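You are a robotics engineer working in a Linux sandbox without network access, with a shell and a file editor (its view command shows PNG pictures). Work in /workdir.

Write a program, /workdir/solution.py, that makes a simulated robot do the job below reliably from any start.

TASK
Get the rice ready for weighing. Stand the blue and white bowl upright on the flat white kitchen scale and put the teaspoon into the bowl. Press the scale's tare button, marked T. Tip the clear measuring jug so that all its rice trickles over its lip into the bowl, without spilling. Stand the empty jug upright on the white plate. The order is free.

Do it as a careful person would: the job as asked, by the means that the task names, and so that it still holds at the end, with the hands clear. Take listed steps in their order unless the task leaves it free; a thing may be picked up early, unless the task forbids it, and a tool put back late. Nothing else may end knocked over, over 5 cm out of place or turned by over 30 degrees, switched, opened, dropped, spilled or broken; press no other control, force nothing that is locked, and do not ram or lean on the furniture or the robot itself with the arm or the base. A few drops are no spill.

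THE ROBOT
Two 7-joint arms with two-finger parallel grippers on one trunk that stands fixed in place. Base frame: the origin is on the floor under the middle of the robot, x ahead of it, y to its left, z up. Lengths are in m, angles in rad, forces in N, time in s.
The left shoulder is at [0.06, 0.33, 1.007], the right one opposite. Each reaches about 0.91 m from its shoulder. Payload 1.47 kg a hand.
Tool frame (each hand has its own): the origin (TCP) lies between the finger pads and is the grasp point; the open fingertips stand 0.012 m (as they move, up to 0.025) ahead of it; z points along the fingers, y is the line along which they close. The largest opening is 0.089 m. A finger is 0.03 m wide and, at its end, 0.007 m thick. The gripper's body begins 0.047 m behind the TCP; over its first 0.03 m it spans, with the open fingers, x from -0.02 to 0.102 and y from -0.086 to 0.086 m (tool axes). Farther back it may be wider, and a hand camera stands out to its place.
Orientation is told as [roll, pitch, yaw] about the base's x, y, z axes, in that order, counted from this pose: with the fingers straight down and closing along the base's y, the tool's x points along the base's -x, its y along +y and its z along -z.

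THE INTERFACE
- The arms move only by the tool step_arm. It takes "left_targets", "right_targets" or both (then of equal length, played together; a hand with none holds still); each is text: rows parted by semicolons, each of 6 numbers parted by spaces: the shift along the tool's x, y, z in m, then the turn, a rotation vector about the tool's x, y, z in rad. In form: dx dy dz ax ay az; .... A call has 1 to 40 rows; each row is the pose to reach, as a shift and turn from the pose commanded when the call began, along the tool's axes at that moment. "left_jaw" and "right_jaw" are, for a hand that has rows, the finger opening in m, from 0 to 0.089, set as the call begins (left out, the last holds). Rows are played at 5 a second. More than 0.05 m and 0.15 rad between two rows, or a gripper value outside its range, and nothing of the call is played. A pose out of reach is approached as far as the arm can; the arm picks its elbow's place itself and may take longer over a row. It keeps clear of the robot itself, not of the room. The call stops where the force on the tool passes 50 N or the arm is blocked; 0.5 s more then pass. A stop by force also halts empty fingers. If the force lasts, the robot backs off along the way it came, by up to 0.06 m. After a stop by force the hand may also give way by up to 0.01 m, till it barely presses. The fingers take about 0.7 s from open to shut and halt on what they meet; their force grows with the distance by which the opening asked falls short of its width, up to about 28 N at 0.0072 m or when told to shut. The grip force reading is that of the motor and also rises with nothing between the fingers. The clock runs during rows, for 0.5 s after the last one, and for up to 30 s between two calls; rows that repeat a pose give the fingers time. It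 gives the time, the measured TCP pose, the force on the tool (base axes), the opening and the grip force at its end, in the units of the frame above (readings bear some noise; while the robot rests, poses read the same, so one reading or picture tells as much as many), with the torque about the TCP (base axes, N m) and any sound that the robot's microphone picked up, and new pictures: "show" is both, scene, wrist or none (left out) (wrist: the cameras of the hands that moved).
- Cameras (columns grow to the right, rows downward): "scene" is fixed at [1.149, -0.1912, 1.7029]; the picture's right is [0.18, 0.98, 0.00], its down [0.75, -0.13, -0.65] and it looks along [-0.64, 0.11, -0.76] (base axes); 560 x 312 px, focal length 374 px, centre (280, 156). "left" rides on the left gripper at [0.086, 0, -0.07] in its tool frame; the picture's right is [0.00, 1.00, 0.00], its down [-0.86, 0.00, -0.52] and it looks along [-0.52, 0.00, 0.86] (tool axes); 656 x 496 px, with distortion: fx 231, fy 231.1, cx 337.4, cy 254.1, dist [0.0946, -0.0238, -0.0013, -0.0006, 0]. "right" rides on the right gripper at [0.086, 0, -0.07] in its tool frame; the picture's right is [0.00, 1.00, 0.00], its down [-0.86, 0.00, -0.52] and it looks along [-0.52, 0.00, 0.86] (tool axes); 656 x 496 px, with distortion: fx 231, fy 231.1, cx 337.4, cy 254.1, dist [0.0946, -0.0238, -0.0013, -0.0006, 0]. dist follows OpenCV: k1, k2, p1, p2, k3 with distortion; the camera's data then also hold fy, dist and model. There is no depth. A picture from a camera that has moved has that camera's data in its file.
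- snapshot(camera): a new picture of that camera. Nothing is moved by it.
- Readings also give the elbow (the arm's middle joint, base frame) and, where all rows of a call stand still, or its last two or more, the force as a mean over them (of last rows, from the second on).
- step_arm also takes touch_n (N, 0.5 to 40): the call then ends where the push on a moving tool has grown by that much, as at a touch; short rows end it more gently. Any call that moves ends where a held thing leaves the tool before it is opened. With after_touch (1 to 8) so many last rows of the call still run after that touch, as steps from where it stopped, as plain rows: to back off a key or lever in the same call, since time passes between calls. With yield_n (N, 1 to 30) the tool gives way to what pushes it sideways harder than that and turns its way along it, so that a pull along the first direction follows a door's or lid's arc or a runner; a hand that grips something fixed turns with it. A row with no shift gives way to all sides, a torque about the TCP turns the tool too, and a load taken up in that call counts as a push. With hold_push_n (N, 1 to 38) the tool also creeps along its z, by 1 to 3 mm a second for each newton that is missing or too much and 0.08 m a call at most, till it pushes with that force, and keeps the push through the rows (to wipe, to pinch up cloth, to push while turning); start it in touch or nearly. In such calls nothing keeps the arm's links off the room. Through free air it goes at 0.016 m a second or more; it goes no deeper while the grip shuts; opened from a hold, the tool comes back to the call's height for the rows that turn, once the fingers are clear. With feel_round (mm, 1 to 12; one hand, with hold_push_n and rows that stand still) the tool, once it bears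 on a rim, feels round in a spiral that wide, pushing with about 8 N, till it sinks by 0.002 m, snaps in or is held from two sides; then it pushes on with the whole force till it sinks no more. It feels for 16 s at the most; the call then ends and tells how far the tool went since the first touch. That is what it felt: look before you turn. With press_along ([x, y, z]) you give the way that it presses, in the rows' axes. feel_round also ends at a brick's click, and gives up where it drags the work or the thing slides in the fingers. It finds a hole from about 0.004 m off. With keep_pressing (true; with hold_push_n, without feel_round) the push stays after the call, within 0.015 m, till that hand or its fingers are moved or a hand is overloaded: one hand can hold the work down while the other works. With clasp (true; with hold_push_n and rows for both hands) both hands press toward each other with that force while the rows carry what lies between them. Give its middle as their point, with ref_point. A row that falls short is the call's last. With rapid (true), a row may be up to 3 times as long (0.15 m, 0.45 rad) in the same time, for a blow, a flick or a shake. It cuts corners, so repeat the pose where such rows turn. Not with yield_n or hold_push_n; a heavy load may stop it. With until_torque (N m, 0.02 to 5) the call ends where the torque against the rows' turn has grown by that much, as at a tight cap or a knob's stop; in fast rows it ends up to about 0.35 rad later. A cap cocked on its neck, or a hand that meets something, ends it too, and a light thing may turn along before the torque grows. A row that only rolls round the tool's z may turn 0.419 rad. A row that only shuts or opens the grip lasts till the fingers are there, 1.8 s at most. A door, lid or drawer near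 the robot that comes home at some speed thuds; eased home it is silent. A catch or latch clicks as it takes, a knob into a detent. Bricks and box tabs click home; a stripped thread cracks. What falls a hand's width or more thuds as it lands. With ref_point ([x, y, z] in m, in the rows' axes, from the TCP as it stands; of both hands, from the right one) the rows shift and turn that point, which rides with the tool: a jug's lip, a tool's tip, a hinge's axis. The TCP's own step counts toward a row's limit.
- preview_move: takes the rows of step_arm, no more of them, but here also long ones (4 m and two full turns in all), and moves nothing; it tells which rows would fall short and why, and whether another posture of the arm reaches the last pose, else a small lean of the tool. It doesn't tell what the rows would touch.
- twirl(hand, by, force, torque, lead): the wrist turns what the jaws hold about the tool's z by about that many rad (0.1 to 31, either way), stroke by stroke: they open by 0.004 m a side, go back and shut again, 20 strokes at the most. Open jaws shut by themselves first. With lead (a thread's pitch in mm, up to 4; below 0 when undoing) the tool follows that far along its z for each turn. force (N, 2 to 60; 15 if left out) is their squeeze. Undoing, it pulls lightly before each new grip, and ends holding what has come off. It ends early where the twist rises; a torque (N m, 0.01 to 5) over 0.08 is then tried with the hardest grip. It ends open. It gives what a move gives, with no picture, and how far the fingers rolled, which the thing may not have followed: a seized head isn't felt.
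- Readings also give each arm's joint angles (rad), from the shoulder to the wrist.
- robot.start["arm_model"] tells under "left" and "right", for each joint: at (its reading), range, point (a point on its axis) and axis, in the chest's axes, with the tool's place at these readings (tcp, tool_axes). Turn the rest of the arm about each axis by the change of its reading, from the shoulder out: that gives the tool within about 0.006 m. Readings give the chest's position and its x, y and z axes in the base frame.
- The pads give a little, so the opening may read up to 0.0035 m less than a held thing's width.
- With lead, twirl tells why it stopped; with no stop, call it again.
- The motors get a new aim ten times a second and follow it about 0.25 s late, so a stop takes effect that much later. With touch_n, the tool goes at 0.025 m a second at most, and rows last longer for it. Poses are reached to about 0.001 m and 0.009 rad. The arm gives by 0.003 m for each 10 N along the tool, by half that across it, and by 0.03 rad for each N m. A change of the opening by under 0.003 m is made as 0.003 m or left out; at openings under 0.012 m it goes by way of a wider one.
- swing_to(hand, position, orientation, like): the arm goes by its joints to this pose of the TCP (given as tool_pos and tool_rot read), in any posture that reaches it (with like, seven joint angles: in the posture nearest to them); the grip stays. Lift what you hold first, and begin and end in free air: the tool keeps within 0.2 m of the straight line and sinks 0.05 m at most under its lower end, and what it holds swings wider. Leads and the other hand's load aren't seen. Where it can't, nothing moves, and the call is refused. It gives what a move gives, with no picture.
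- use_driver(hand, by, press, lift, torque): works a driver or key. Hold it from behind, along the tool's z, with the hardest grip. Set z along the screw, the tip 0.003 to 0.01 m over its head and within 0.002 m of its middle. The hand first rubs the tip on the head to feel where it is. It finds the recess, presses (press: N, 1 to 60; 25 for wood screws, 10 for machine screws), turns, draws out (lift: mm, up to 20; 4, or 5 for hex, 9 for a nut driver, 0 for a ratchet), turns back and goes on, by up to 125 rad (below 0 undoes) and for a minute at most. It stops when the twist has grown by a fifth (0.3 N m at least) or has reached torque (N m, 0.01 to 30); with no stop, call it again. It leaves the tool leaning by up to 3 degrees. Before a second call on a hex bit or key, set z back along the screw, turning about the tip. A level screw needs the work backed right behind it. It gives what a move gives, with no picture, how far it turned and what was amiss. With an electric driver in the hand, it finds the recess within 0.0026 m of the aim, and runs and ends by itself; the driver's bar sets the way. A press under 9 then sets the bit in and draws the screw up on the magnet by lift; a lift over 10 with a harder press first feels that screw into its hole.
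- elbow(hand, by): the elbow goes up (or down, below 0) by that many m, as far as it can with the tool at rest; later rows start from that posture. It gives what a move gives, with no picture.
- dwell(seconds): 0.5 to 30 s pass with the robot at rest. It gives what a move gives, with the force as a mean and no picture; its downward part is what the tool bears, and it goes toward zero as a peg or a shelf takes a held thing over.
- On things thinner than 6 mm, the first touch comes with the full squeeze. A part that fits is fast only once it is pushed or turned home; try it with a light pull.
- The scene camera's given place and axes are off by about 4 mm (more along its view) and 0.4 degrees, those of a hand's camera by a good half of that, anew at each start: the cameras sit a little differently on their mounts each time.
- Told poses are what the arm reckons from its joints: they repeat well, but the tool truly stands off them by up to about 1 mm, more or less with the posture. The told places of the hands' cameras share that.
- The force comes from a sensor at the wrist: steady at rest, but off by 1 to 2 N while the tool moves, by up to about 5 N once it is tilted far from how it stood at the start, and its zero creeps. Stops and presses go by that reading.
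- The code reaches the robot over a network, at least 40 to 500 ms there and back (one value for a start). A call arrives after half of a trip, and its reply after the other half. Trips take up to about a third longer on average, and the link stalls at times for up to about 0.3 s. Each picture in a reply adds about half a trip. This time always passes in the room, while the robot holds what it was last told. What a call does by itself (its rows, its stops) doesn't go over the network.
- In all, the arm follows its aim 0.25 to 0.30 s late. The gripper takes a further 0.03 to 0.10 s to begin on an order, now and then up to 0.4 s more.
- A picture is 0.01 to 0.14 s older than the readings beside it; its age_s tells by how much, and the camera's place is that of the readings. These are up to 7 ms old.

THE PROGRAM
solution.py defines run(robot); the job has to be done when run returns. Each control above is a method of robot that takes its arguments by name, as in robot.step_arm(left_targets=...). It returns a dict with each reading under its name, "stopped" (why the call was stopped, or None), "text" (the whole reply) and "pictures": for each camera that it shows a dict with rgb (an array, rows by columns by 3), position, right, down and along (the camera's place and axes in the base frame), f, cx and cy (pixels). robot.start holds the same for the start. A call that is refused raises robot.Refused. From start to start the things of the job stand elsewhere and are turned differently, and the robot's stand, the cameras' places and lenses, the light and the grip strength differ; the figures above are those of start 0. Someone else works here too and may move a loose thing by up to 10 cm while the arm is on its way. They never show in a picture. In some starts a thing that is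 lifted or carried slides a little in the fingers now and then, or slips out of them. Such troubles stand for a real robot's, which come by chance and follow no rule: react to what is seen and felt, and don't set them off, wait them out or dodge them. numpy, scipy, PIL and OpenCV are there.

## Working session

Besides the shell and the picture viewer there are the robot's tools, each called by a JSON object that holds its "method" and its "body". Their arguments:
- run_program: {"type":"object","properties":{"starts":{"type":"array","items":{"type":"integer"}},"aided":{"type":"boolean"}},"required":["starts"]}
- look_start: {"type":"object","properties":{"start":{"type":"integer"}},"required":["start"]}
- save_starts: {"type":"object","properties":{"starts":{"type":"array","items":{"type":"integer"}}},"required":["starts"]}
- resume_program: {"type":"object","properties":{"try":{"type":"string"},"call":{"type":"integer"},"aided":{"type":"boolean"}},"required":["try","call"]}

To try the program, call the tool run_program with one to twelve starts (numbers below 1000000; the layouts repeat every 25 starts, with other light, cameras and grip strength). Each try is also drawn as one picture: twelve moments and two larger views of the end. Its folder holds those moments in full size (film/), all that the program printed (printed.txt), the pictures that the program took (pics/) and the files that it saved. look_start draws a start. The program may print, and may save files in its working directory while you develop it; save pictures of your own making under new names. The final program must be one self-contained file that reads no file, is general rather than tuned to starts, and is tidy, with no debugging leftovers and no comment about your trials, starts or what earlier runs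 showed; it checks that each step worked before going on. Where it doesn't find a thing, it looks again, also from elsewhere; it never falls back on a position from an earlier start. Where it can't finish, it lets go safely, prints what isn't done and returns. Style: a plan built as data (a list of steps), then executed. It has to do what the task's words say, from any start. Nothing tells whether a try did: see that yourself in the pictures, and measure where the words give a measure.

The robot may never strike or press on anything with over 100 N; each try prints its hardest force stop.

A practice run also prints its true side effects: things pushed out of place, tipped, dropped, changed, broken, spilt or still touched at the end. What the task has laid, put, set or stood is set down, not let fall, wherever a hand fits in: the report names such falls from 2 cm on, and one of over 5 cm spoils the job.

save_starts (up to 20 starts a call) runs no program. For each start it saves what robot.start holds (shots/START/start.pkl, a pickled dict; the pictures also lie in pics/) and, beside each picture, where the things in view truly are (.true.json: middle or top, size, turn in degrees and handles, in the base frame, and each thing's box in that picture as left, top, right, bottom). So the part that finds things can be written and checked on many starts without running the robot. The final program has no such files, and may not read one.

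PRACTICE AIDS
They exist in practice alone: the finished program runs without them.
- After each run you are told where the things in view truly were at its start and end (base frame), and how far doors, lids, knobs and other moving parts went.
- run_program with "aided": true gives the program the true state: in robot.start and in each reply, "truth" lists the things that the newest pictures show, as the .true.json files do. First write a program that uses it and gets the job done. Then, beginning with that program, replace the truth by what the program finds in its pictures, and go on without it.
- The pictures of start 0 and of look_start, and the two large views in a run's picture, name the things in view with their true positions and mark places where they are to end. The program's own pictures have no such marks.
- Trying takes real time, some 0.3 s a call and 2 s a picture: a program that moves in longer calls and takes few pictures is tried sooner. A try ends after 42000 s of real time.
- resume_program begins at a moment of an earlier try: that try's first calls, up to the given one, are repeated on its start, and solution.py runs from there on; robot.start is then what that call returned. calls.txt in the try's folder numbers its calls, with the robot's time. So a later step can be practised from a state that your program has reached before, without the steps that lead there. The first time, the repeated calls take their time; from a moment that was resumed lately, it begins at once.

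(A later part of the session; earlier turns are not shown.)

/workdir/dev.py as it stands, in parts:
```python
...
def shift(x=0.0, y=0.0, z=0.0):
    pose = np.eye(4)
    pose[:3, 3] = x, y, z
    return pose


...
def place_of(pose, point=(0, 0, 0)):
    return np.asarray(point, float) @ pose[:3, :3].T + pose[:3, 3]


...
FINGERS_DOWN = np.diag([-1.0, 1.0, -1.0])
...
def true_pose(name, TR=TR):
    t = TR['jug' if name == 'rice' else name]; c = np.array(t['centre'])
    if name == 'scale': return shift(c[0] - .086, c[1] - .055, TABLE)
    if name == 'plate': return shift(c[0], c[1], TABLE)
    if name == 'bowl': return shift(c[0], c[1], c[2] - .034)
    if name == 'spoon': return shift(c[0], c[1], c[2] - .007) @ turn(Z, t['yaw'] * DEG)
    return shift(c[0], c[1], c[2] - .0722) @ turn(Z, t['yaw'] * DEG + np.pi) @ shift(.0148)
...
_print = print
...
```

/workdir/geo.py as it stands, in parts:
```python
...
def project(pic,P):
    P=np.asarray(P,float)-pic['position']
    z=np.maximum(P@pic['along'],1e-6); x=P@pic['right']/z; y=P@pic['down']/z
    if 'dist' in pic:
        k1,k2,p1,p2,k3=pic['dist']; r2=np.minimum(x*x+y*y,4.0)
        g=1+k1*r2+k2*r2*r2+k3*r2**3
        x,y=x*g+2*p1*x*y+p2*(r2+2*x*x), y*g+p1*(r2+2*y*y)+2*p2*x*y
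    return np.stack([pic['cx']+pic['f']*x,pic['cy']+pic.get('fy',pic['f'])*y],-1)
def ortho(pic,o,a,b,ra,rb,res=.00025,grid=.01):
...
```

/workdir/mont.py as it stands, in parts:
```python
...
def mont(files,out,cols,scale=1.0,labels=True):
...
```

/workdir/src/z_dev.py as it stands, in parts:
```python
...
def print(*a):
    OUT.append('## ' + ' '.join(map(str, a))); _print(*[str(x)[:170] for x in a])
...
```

```bash
cd /workdir; cat > lg.py <<'E'
import pickle,cv2,numpy as np,glob,os
def load(run):
    L=pickle.load(open(f'runs/{run}/log.pkl','rb'))
    for e in L: e['pic']['rgb']=cv2.imdecode(e['pic']['png'],1)
    return L
def sheet(run,idx,out,cols=4,scale=.7):
    from mont import mont
    L=load(run); ims=[]
    for i in (idx or range(len(L))):
        im=np.ascontiguousarray(L[i]['pic']['rgb'][...,::-1]); cv2.putText(im,f"{i} {L[i]['cam'][0]} {L[i]['tag'][-45:]}",(4,18),0,.6,(0,255,255),2); ims.append(im)
    mont(ims,out,cols,scale)
if __name__=='__main__':
    import sys
    sheet(sys.argv[1],[int(x) for x in sys.argv[3:]] or None,sys.argv[2])
E
python -c "
from lg import *
L=load('006_start3')
for i,e in enumerate(L): print(i,e['cam'],e['tag'])
print({k:v for k,v in L[0]['pic'].items() if k not in('png','rgb')})
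print(L[0]['truth'])
"; ls runs/006_start3 runs/006_start3/*/ | head -60
```

```text
0 left survey/overview
1 right survey/overview
2 right survey/locate_jug/view_from_above
3 right survey/locate_jug/view_from_above
4 left move_bowl/locate/view_from_above
5 left move_bowl/take/approach
6 left move_bowl/take/approach
7 left move_bowl
8 left bowl_on_scale/locate/view_from_above
9 left move_spoon/locate/view_from_above
10 left move_spoon/take/approach
11 left move_spoon/take/approach
12 left move_spoon
13 left spoon_in_bowl/view_from_above
14 left press_tare/approach
15 left press_tare/approach
16 left scale_tared/view_from_above
17 right pour/take_jug/locate_jug/view_from_above
18 right pour/take_jug/locate_jug/view_from_above
19 right pour/take_jug/turn_jug/take/approach
20 right pour/take_jug/turn_jug/take/approach
21 right pour/take_jug/locate_jug/view_from_above
22 right pour/take_jug/locate_jug/view_from_above
23 right pour/take_jug/take/approach
24 right pour/take_jug/take/approach
25 right pour/take_jug
26 left pour
27 right pour
28 left pour
29 right pour
30 right pour
31 left rice_in_bowl
32 right rice_in_bowl
33 left move_jug
34 right move_jug
35 right move_jug
36 right jug_on_plate
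37 right jug_on_plate/locate_jug/view_from_above
38 right jug_on_plate/locate_jug/view_from_above
39 left jug_on_plate/overview
40 right jug_on_plate/overview
{'position': array([0.4365, 0.3686, 1.2298]), 'right': array([-0.0027, -1.    ,  0.0023]), 'down': array([-1.0e+00,  2.7e-03, -5.0e-04]), 'along': array([ 5.0e-04, -2.3e-03, -1.0e+00]), 'f': 231.0, 'cx': 337.4, 'cy': 254.1, 'fy': 231.1, 'dist': array([ 0.0946, -0.0238, -0.0013, -0.0006,  0.    ]), 'model': 'radial', 'age_s': 0.108}
{'bowl': {'name': 'cereal bowl', 'centre': [0.598, 0.45, 0.794], 'size': [0.15, 0.148, 0.068], 'yaw': 167.0, 'tilt': 0, 'foot_top_z': [0.76, 0.828]}, 'spoon': {'name': 'teaspoon', 'centre': [0.492, -0.004, 0.767], 'size': [0.14, 0.029, 0.014], 'yaw': -81.0, 'tilt': 0, 'foot_top_z': [0.76, 0.774], 'handles': [[0.489, 0.015, 0.767]]}, 'scale': {'name': 'kitchen scale tare button', 'centre': [0.756, 0.125, 0.779], 'handles': [[0.756, 0.125, 0.781]], 'moves': 'slides', 'axis': [0.0, 0.0, -1.0], 'now': -0.0, 'shut_open': [0.0, 0.002]}, 'jug': {'name': 'measuring jug', 'centre': [0.698, -0.131, 0.832], 'size': [0.173, 0.12, 0.145], 'yaw': 7.0, 'tilt': 0, 'foot_top_z': [0.76, 0.905], 'handles': [[0.778, -0.121, 0.84]]}, 'plate': {'name': 'side plate', 'centre': [0.504, -0.335, 0.77], 'size': [0.2, 0.197, 0.02], 'yaw': -98.0, 'tilt': 0, 'foot_top_z': [0.76, 0.78]}}
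runs/006_start3:
calls.txt
film
film.png
log.pkl
pics
printed.txt
solution.py
trace.txt

runs/006_start3/film/:
00_0s.png
01_19s.png
02_30s.png
03_49s.png
04_62s.png
05_83s.png
06_97s.png
07_119s.png
08_137s.png
09_166s.png
10_190s.png
11_218s.png

runs/006_start3/pics/:
000_left.json
000_left.png
000_right.json
000_right.png
000_scene.json
000_scene.png
004_left.json
004_left.png
005_right.json
005_right.png
007_right.json
007_right.png
010_right.json
010_right.png
013_left.json
013_left.png
017_left.json
017_left.png
019_left.json
019_left.png
028_left.json
028_left.png
035_left.json
035_left.png
038_left.json
038_left.png
042_left.json
042_left.png
044_left.json
044_left.png
053_left.json
053_left.png
062_left.json
062_left.png
065_left.json
```

```bash
cd /workdir; python lg.py 006_start3 v/a.png 0 1 2 3 4 5 6 7 8 9 10 11;  python lg.py 006_start3 v/b.png 12 13 14 15 16 17 18 19 20 21 22 23; python lg.py 006_start3 v/c.png 24 25 26 27 28 29 30 31 32 33 34 35 36 37 38 40
```

```text
(no output)
```

View /workdir/v/a.png

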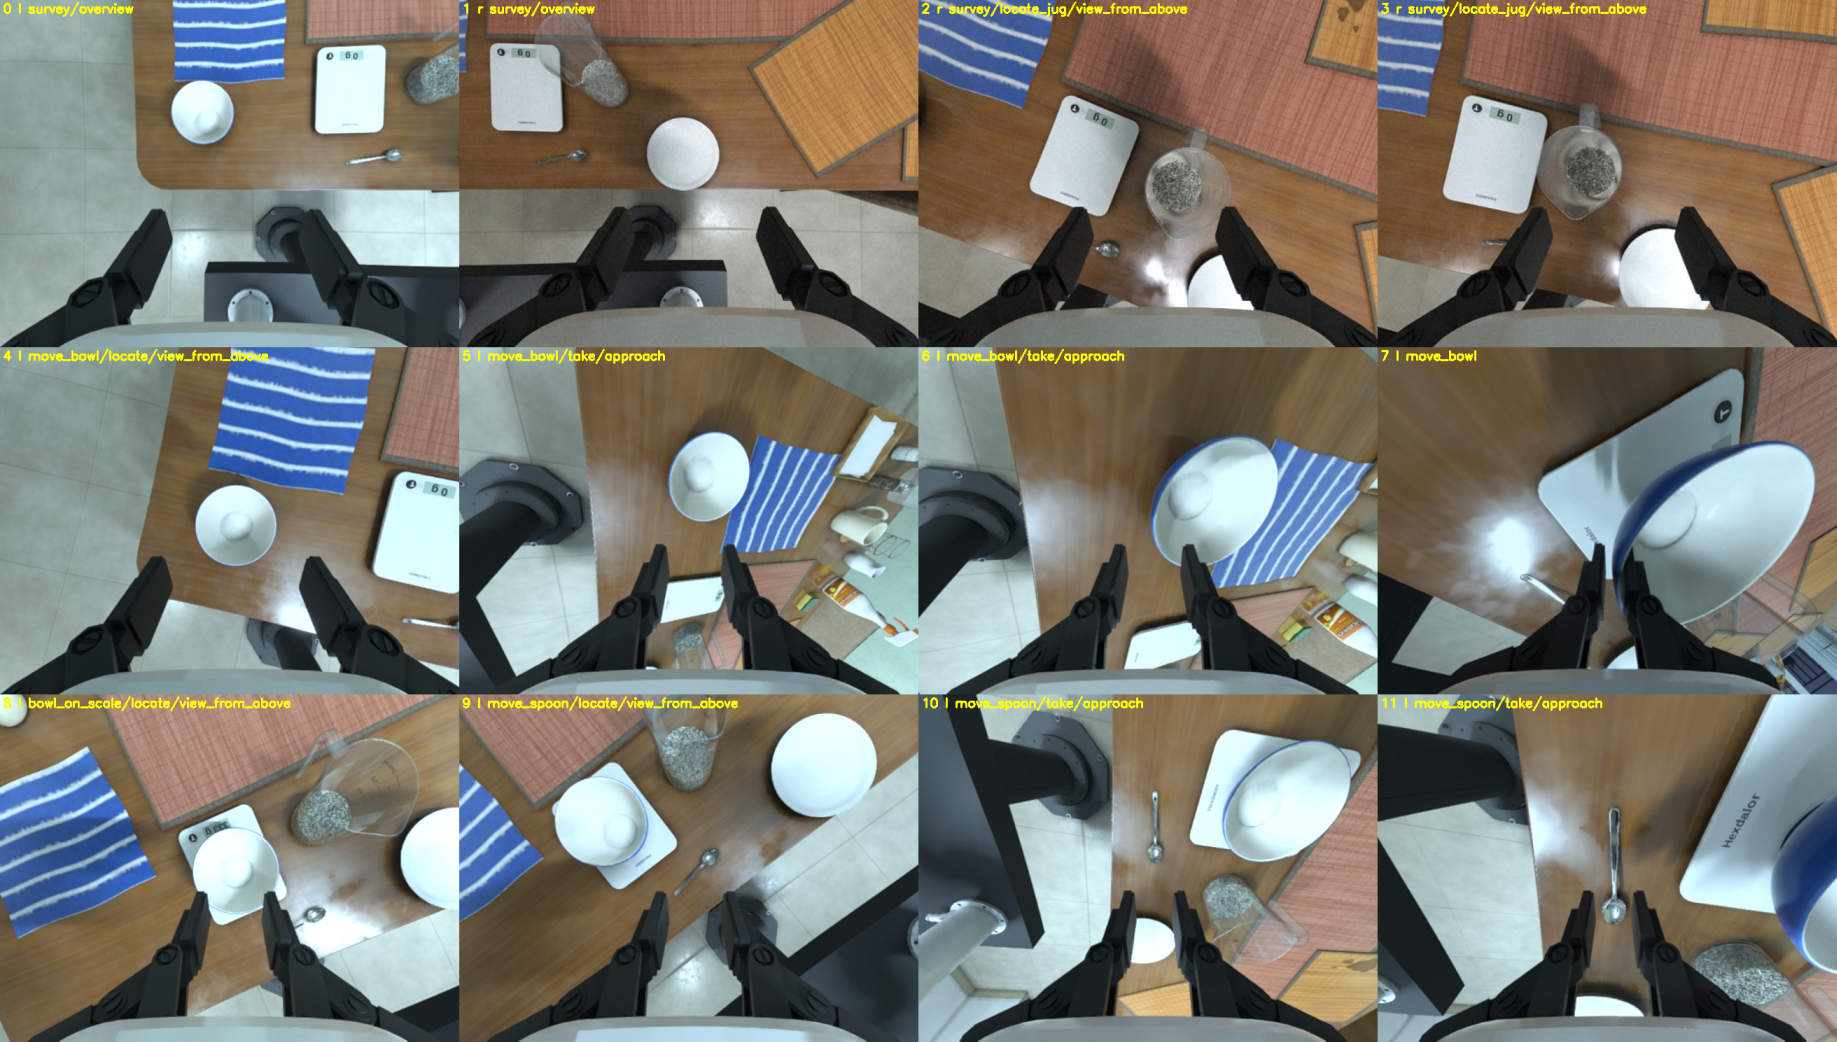

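View /workdir/v/b.png

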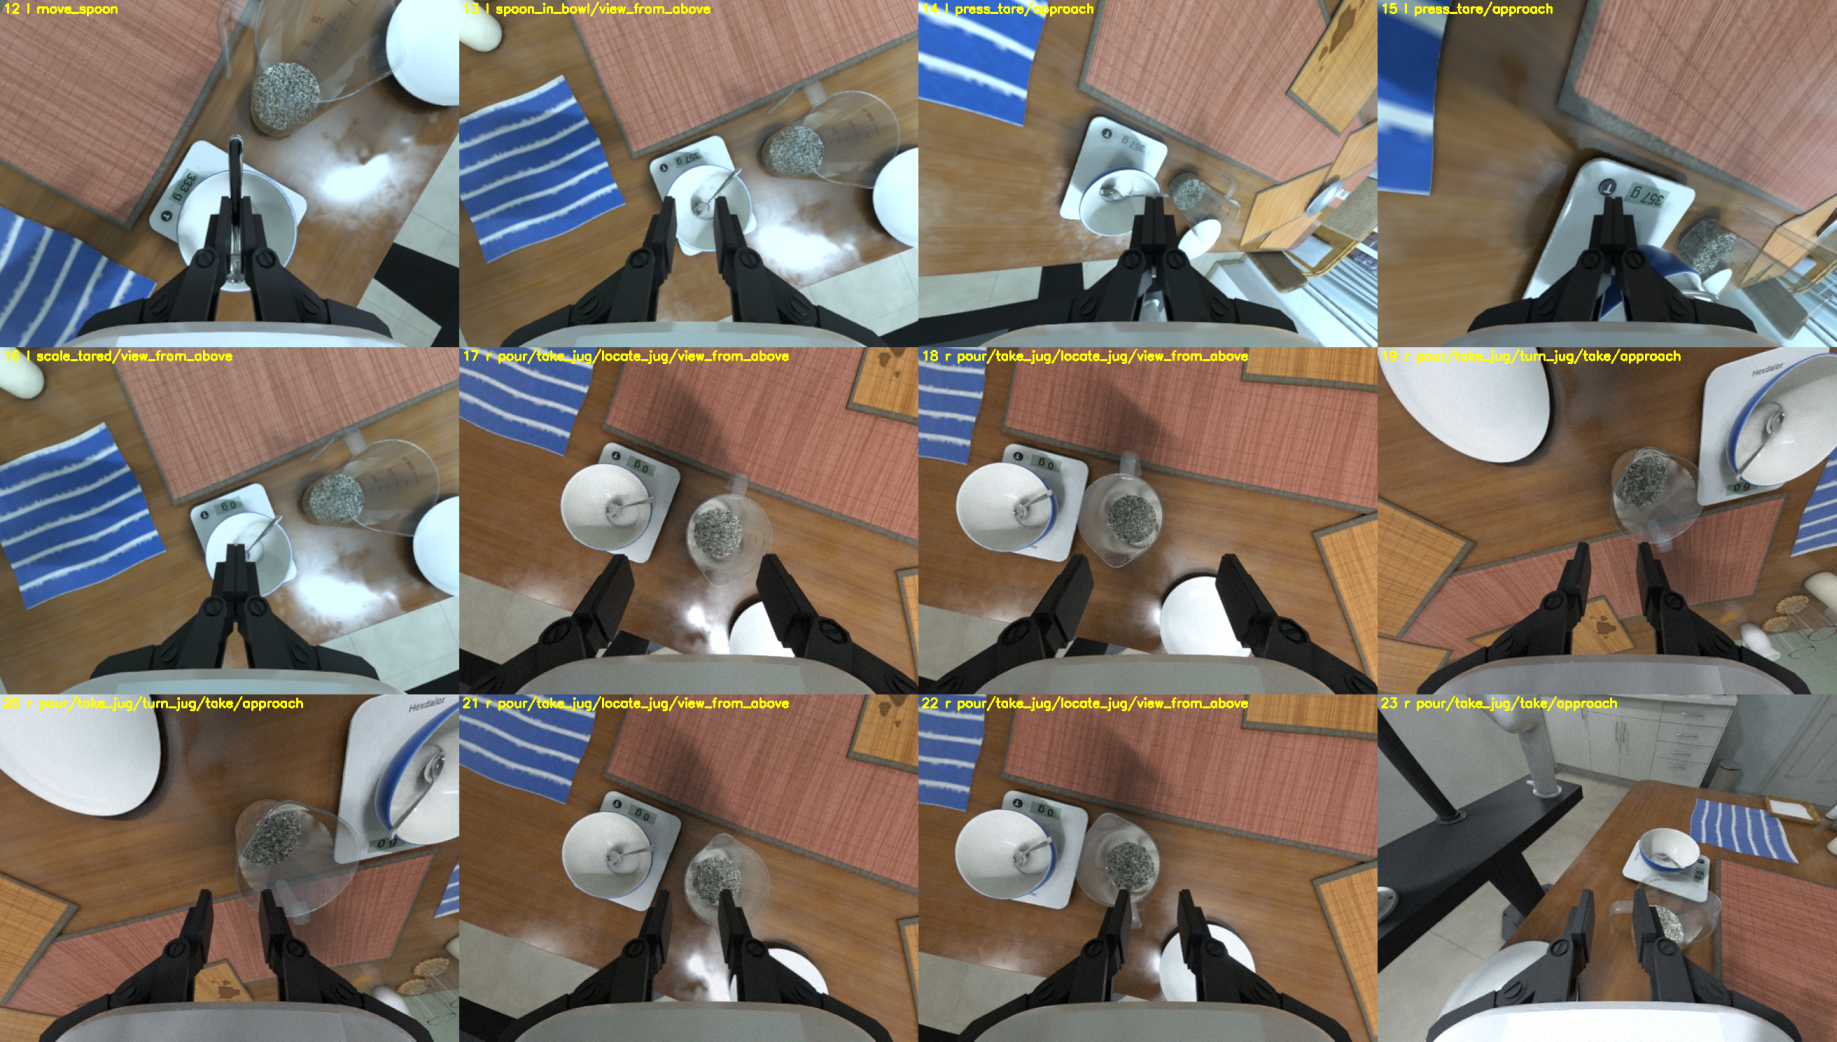

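View /workdir/v/c.png

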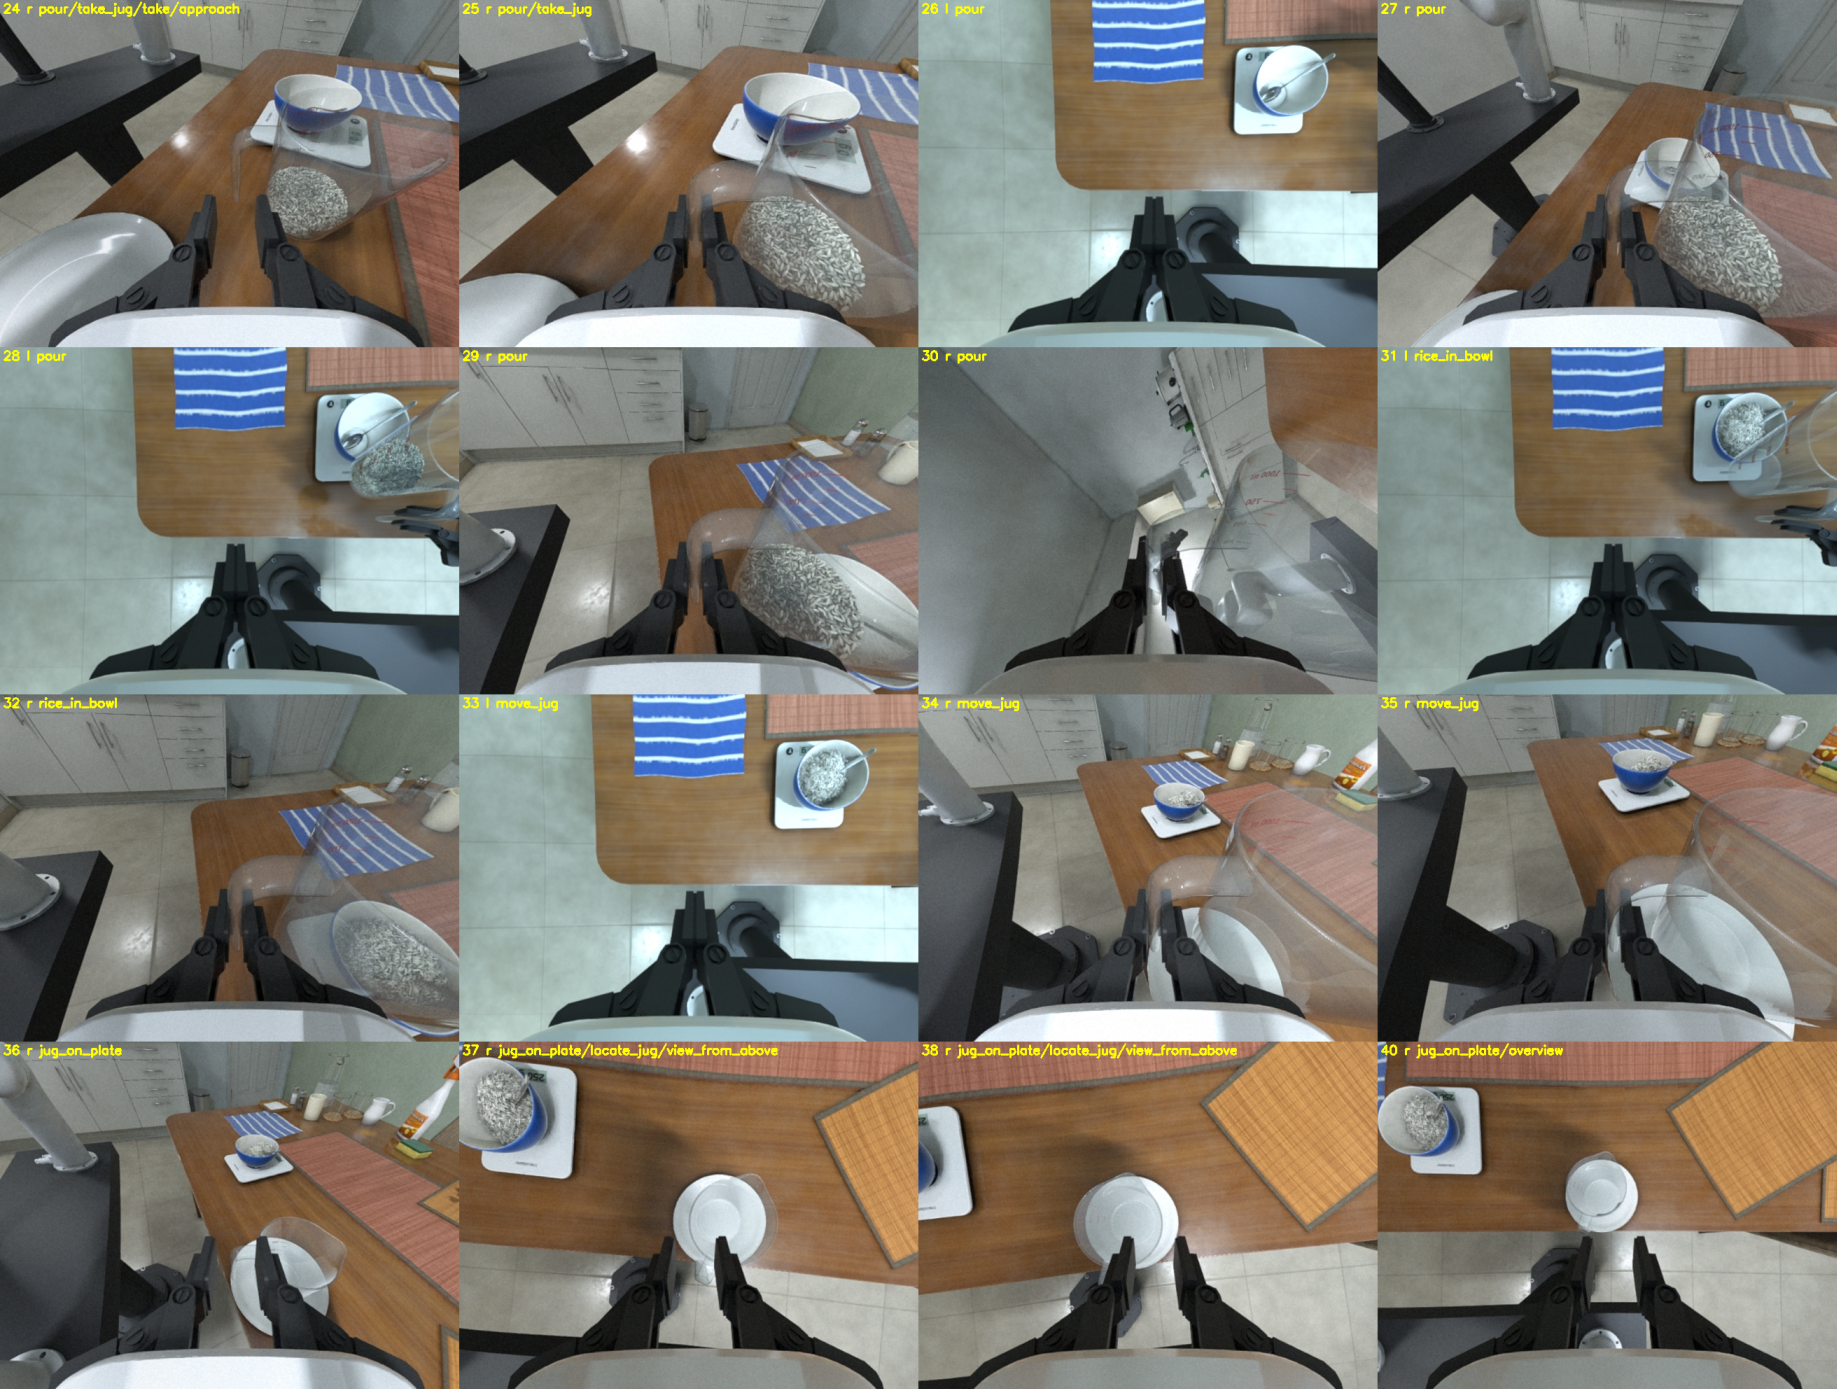

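View /workdir/runs/006_start3/film.png

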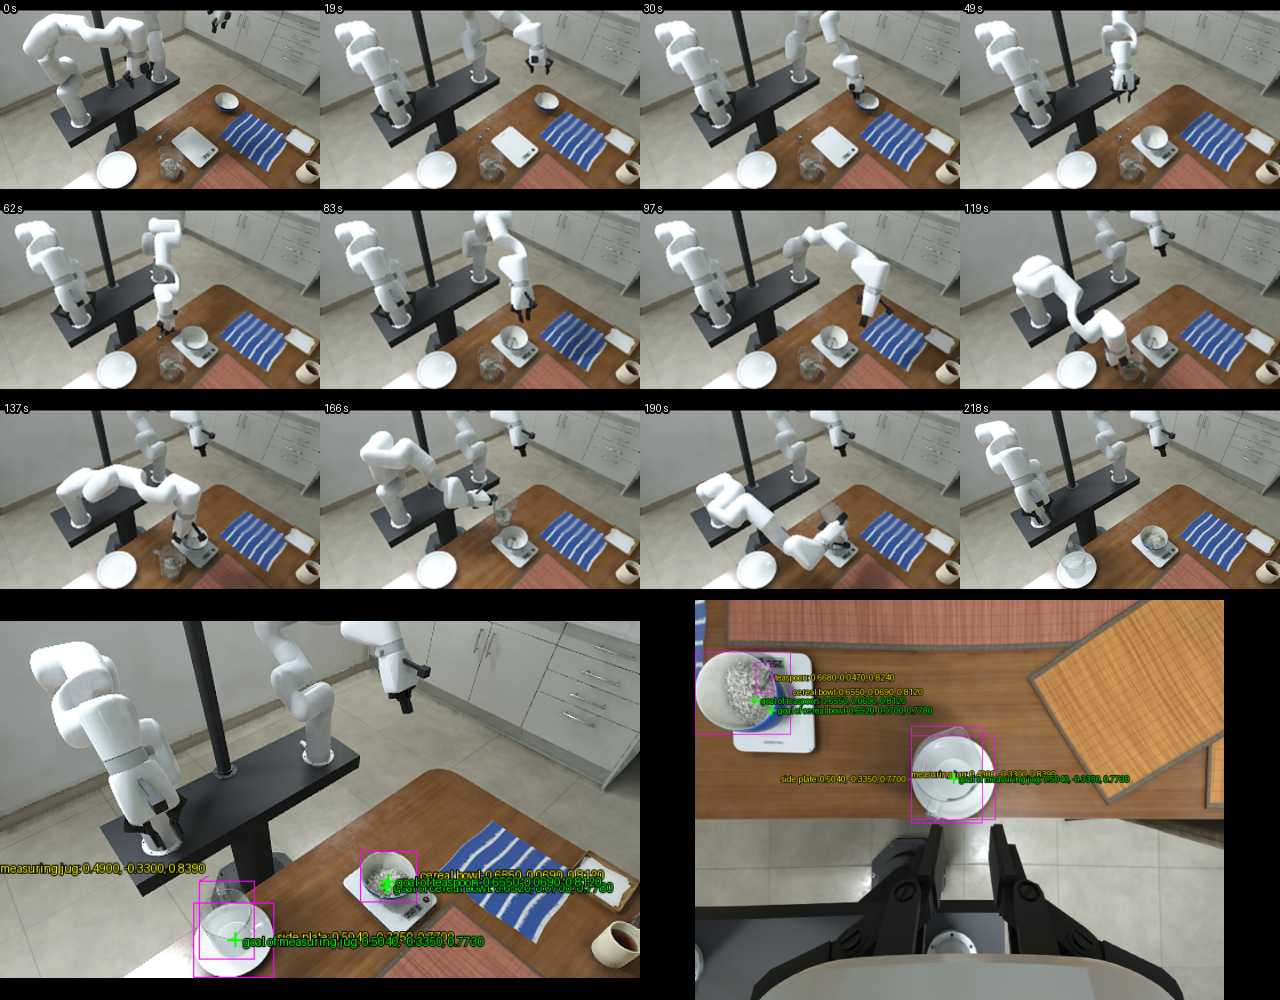

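```bash
cd /workdir; cat > t2.py <<'E'
from lg import *; from geo import project; from mont import mont
import dev; from dev import true_pose, place_of
ims=[]
for run in ['006_start3','006_start7','006_start10','006_start16']:
    L=load(run); sel=[e for e in L if e['tag'].endswith('locate_jug/view_from_above')]
    sel=sel[:2]+[e for e in L if e['tag']=='pour/take_jug/take/approach'][-2:]+sel[-1:]
    for e in sel:
        P=true_pose('jug',e['truth']); c=project(e['pic'],place_of(P,(-.01,0,.09))).astype(int)
        l=np.log(cv2.GaussianBlur(e['pic']['rgb'].astype(np.float32),(0,0),.7)+12)
        r=170 if 'approach' in e['tag'] and e is sel[3] else 115
        f=cv2.getRectSubPix(l[...,2],(2*r,2*r),tuple(map(float,c))); f=cv2.resize(f,(380,380),interpolation=cv2.INTER_CUBIC)
        f=f-cv2.medianBlur((f*40).astype(np.uint8),61)/40.
        ims.append(cv2.cvtColor(np.clip(128+f*250,0,255).astype(np.uint8),cv2.COLOR_GRAY2BGR))
mont(ims,'v/a.png',5)
E
python t2.py
```

```text
(no output)
```

View /workdir/v/a.png

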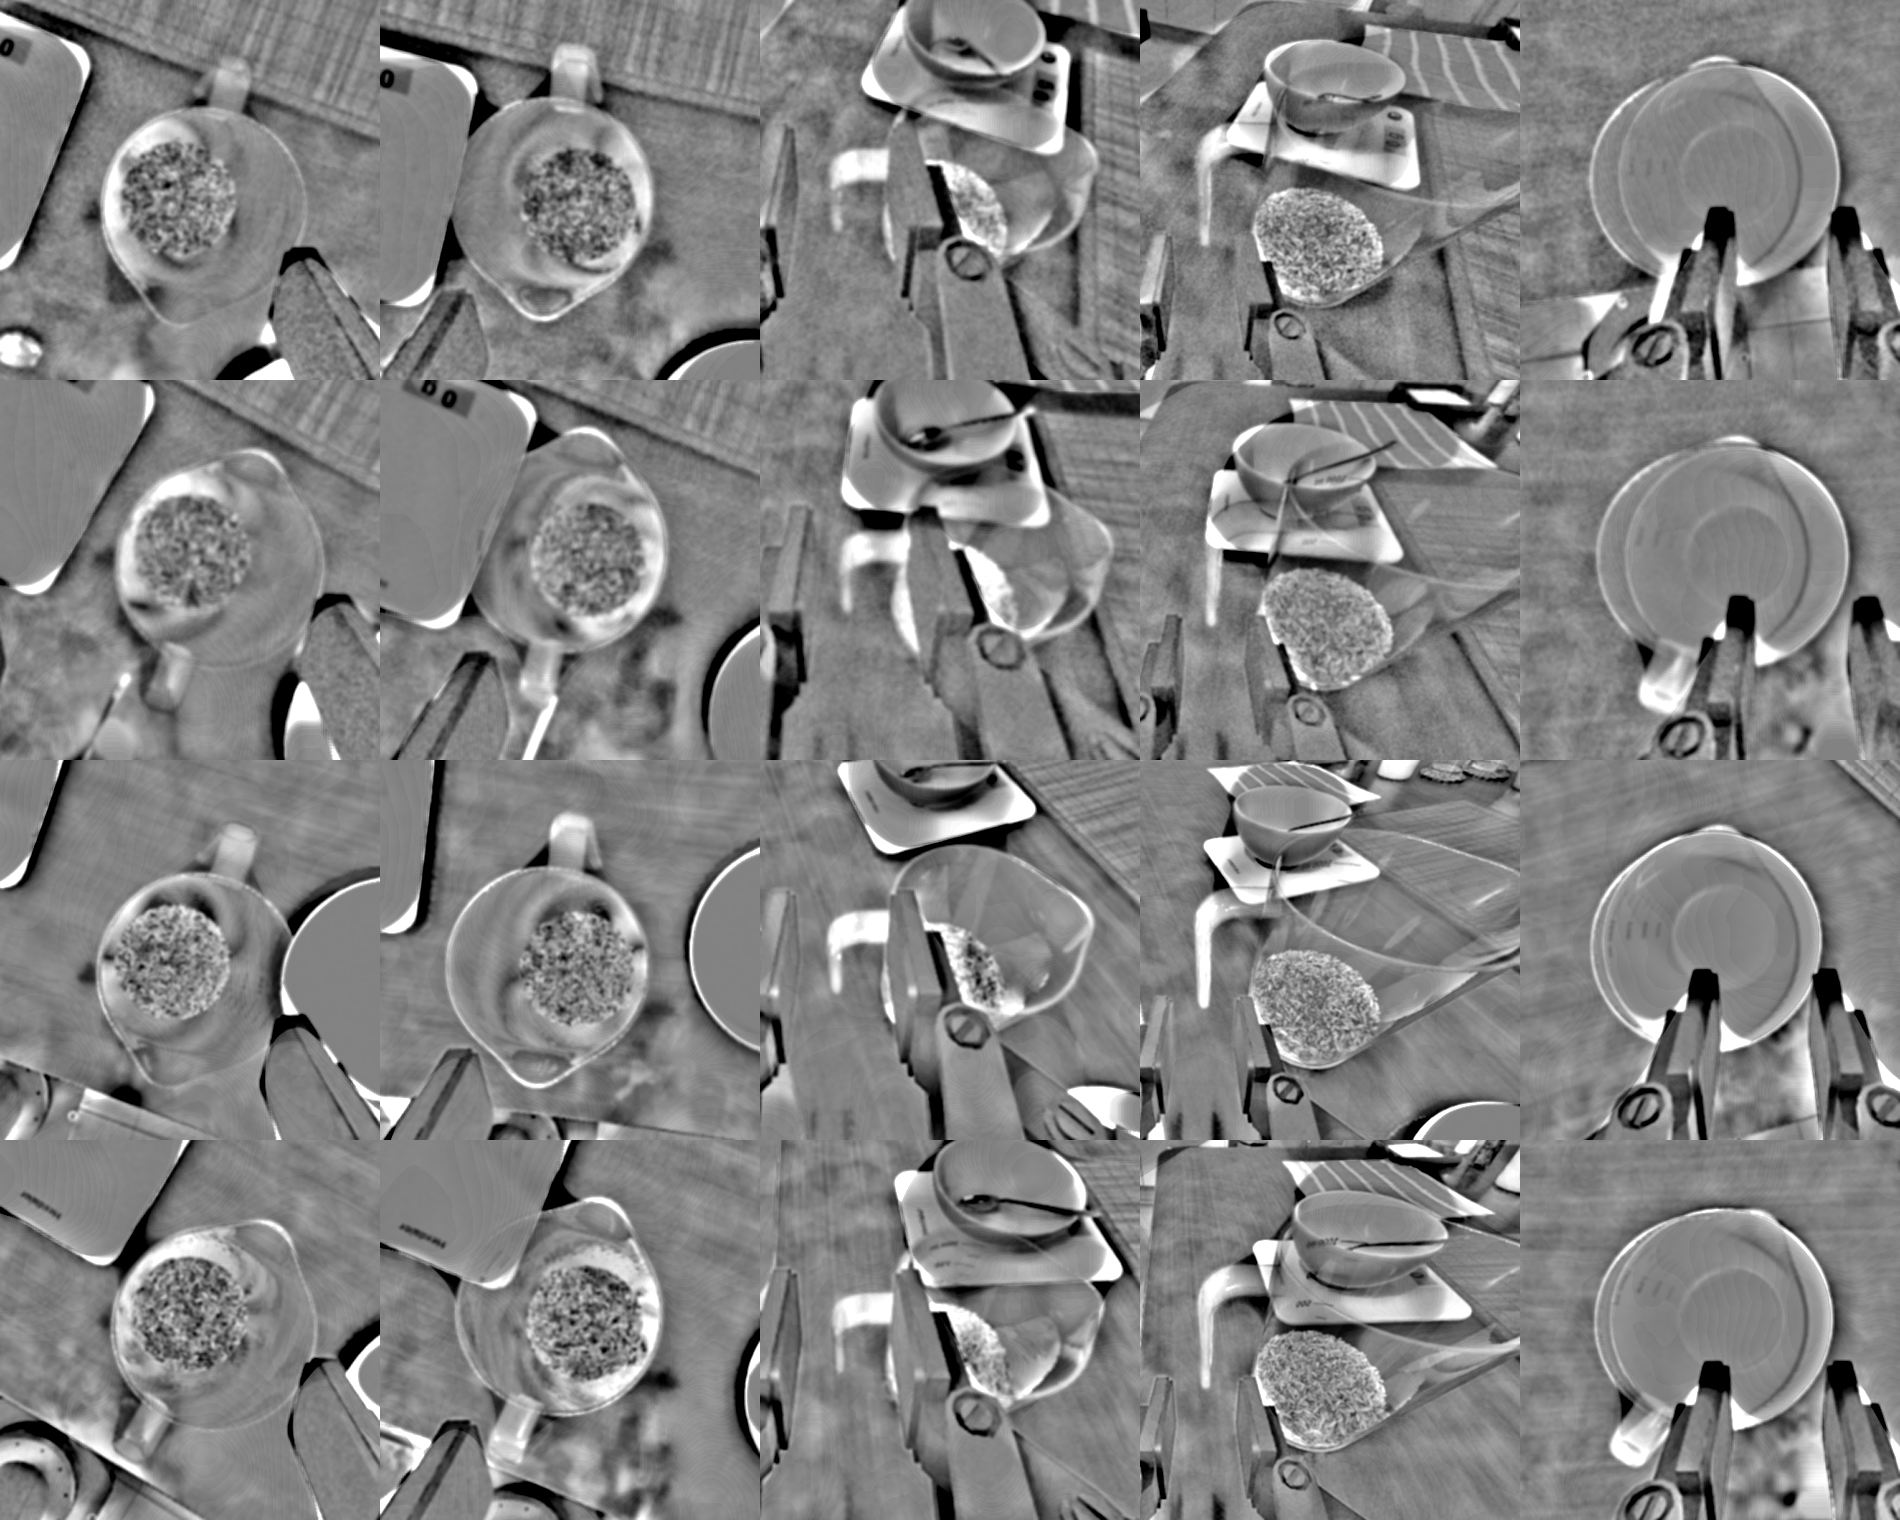

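```bash
cd /workdir; python - <<'E'
import pickle,numpy as np
from dev import *
import dev
for s in range(0,40,3):
    st=pickle.load(open(f'shots/{s}/start.pkl','rb'))
    for h in ('left','right'):
        p=st['pictures'][h]
        P=shift(*st[h+'_tool_pos']); P[:3,:3]=Rotation.from_euler('xyz',st[h+'_tool_rot']).as_matrix()@FINGERS_DOWN
        dev._print(s,h,p['rgb'].shape,p.get('model'),round(p['f'],1),p['cx'],p['cy'],p.get('dist'),place_of(inv(P),p['position']),P[:3,:3].T@p['along'])
E
```

```text
0 left (496, 656, 3) radial 231.0 337.4 254.1 [ 0.0946 -0.0238 -0.0013 -0.0006  0.    ] [ 0.0859  0.0017 -0.0701] [-0.5169 -0.001   0.856 ]
0 right (496, 656, 3) radial 231.0 337.4 254.1 [ 0.0946 -0.0238 -0.0013 -0.0006  0.    ] [ 0.0852  0.     -0.07  ] [-0.5175 -0.0015  0.8557]
3 left (496, 656, 3) radial 231.0 337.4 254.1 [ 0.0946 -0.0238 -0.0013 -0.0006  0.    ] [ 0.0882 -0.0009 -0.0704] [-0.5163 -0.0015  0.8564]
3 right (496, 656, 3) radial 231.0 337.4 254.1 [ 0.0946 -0.0238 -0.0013 -0.0006  0.    ] [ 0.0859  0.0003 -0.0698] [-0.5169 -0.0018  0.8561]
6 left (496, 656, 3) radial 231.0 337.4 254.1 [ 0.0946 -0.0238 -0.0013 -0.0006  0.    ] [ 0.0849 -0.0028 -0.0702] [-0.5183 -0.0007  0.8552]
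6 right (496, 656, 3) radial 231.0 337.4 254.1 [ 0.0946 -0.0238 -0.0013 -0.0006  0.    ] [ 0.086  -0.0002 -0.0698] [-0.5194 -0.0013  0.8547]
9 left (496, 656, 3) radial 231.0 337.4 254.1 [ 0.0946 -0.0238 -0.0013 -0.0006  0.    ] [ 0.0832 -0.0012 -0.07  ] [-0.5187 -0.0003  0.8549]
9 right (496, 656, 3) radial 231.0 337.4 254.1 [ 0.0946 -0.0238 -0.0013 -0.0006  0.    ] [ 0.0858 -0.0004 -0.07  ] [-0.5173  0.0004  0.8558]
12 left (496, 656, 3) radial 231.0 337.4 254.1 [ 0.0946 -0.0238 -0.0013 -0.0006  0.    ] [ 0.0871  0.0022 -0.0701] [-0.5186 -0.0015  0.855 ]
12 right (496, 656, 3) radial 231.0 337.4 254.1 [ 0.0946 -0.0238 -0.0013 -0.0006  0.    ] [ 0.0856  0.0006 -0.0696] [-0.5181 -0.0015  0.8553]
15 left (496, 656, 3) radial 231.0 337.4 254.1 [ 0.0946 -0.0238 -0.0013 -0.0006  0.    ] [ 0.084   0.0014 -0.0702] [-0.5161 -0.0009  0.8565]
15 right (496, 656, 3) radial 231.0 337.4 254.1 [ 0.0946 -0.0238 -0.0013 -0.0006  0.    ] [ 0.0853 -0.0004 -0.0703] [-0.5158  0.0002  0.8567]
18 left (496, 656, 3) radial 231.0 337.4 254.1 [ 0.0946 -0.0238 -0.0013 -0.0006  0.    ] [ 0.0856 -0.002  -0.07  ] [-0.519   0.0019  0.8548]
18 right (496, 656, 3) radial 231.0 337.4 254.1 [ 0.0946 -0.0238 -0.0013 -0.0006  0.    ] [ 0.086  -0.     -0.0697] [-0.5189  0.0023  0.8548]
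21 left (496, 656, 3) radial 231.0 337.4 254.1 [ 0.0946 -0.0238 -0.0013 -0.0006  0.    ] [ 0.0866  0.0027 -0.0701] [-0.5154 -0.0019  0.857 ]
21 right (496, 656, 3) radial 231.0 337.4 254.1 [ 0.0946 -0.0238 -0.0013 -0.0006  0.    ] [ 0.0849  0.     -0.0698] [-0.5166 -0.0004  0.8563]
24 left (496, 656, 3) radial 231.0 337.4 254.1 [ 0.0946 -0.0238 -0.0013 -0.0006  0.    ] [ 0.0875 -0.0015 -0.07  ] [-0.5162  0.0012  0.8565]
24 right (496, 656, 3) radial 231.0 337.4 254.1 [ 0.0946 -0.0238 -0.0013 -0.0006  0.    ] [ 0.086   0.0001 -0.07  ] [-0.5171  0.0002  0.8559]
27 left (496, 656, 3) radial 231.0 337.4 254.1 [ 0.0946 -0.0238 -0.0013 -0.0006  0.    ] [ 0.0877  0.0005 -0.0699] [-0.5167 -0.0006  0.8561]
27 right (496, 656, 3) radial 231.0 337.4 254.1 [ 0.0946 -0.0238 -0.0013 -0.0006  0.    ] [ 0.0859  0.0004 -0.0703] [-0.5161  0.0001  0.8565]
30 left (496, 656, 3) radial 231.0 337.4 254.1 [ 0.0946 -0.0238 -0.0013 -0.0006  0.    ] [ 0.0836 -0.0007 -0.0701] [-0.5169 -0.0003  0.856 ]
30 right (496, 656, 3) radial 231.0 337.4 254.1 [ 0.0946 -0.0238 -0.0013 -0.0006  0.    ] [ 0.0857 -0.0004 -0.0702] [-0.5171  0.0008  0.856 ]
33 left (496, 656, 3) radial 231.0 337.4 254.1 [ 0.0946 -0.0238 -0.0013 -0.0006  0.    ] [ 0.0868 -0.0018 -0.0704] [-0.5164 -0.001   0.8563]
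33 right (496, 656, 3) radial 231.0 337.4 254.1 [ 0.0946 -0.0238 -0.0013 -0.0006  0.    ] [ 0.0859  0.0002 -0.0703] [-0.5163 -0.0013  0.8563]
36 left (496, 656, 3) radial 231.0 337.4 254.1 [ 0.0946 -0.0238 -0.0013 -0.0006  0.    ] [ 0.0877  0.0001 -0.0698] [-0.5184 -0.0007  0.8552]
36 right (496, 656, 3) radial 231.0 337.4 254.1 [ 0.0946 -0.0238 -0.0013 -0.0006  0.    ] [ 0.0858  0.0002 -0.0697] [-0.5186 -0.0008  0.855 ]
39 left (496, 656, 3) radial 231.0 337.4 254.1 [ 0.0946 -0.0238 -0.0013 -0.0006  0.    ] [ 0.0836 -0.0005 -0.0702] [-0.5164  0.      0.8564]
39 right (496, 656, 3) radial 231.0 337.4 254.1 [ 0.0946 -0.0238 -0.0013 -0.0006  0.    ] [ 0.0856 -0.0004 -0.0699] [-0.5179 -0.0008  0.8554]
```

```bash
cd /workdir; cat > t2.py <<'E'
from lg import *; from geo import *; from mont import mont
import dev; from dev import true_pose, place_of
ims=[]
for run in ['006_start3','006_start7','006_start10','006_start16']:
    L=load(run)
    for e in [e for e in L if e['tag'].startswith('move_spoon/take')][-2:]+[e for e in L if e['tag'].startswith('move_spoon/locate')][-1:]:
        P=true_pose('spoon',e['truth'])
        ims.append(ortho(e['pic'],place_of(P,(0,0,.006)),P[:3,0],P[:3,1],(-.08,.08),(-.025,.025),res=.00027))
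mont(ims,'v/a.png',3)
ims=[]
for run in ['006_start3','006_start7','006_start10','006_start16']:
    L=load(run)
    e=[e for e in L if e['tag'].startswith('pour/take_jug/take')][-1]; P=true_pose('jug',e['truth'])
    def o(*a,**k):
        p=dict(e['pic']); b=np.log(p['rgb'][...,2:]+12.); p['rgb']=np.repeat(np.clip((b-3.3)*170,0,255).astype(np.uint8),3,2); return ortho(p,*a,**k)
    ims.append(o(place_of(P,(0,0,0)),P[:3,0],P[:3,2],(-.12,0),(0,.16),res=.00033))
    e=[e for e in L if e['tag'].startswith('survey/locate_jug')][1]; P=true_pose('jug',e['truth'])
    ims.append(o(place_of(P,(0,0,.145)),P[:3,0],P[:3,1],(-.12,.085),(-.08,.08),res=.00033))
mont([np.hstack([ims[i][:484],ims[i+1][:484]]) for i in range(0,8,2)],'v/b.png',2)
E
python t2.py
```

```text
(no output)
```

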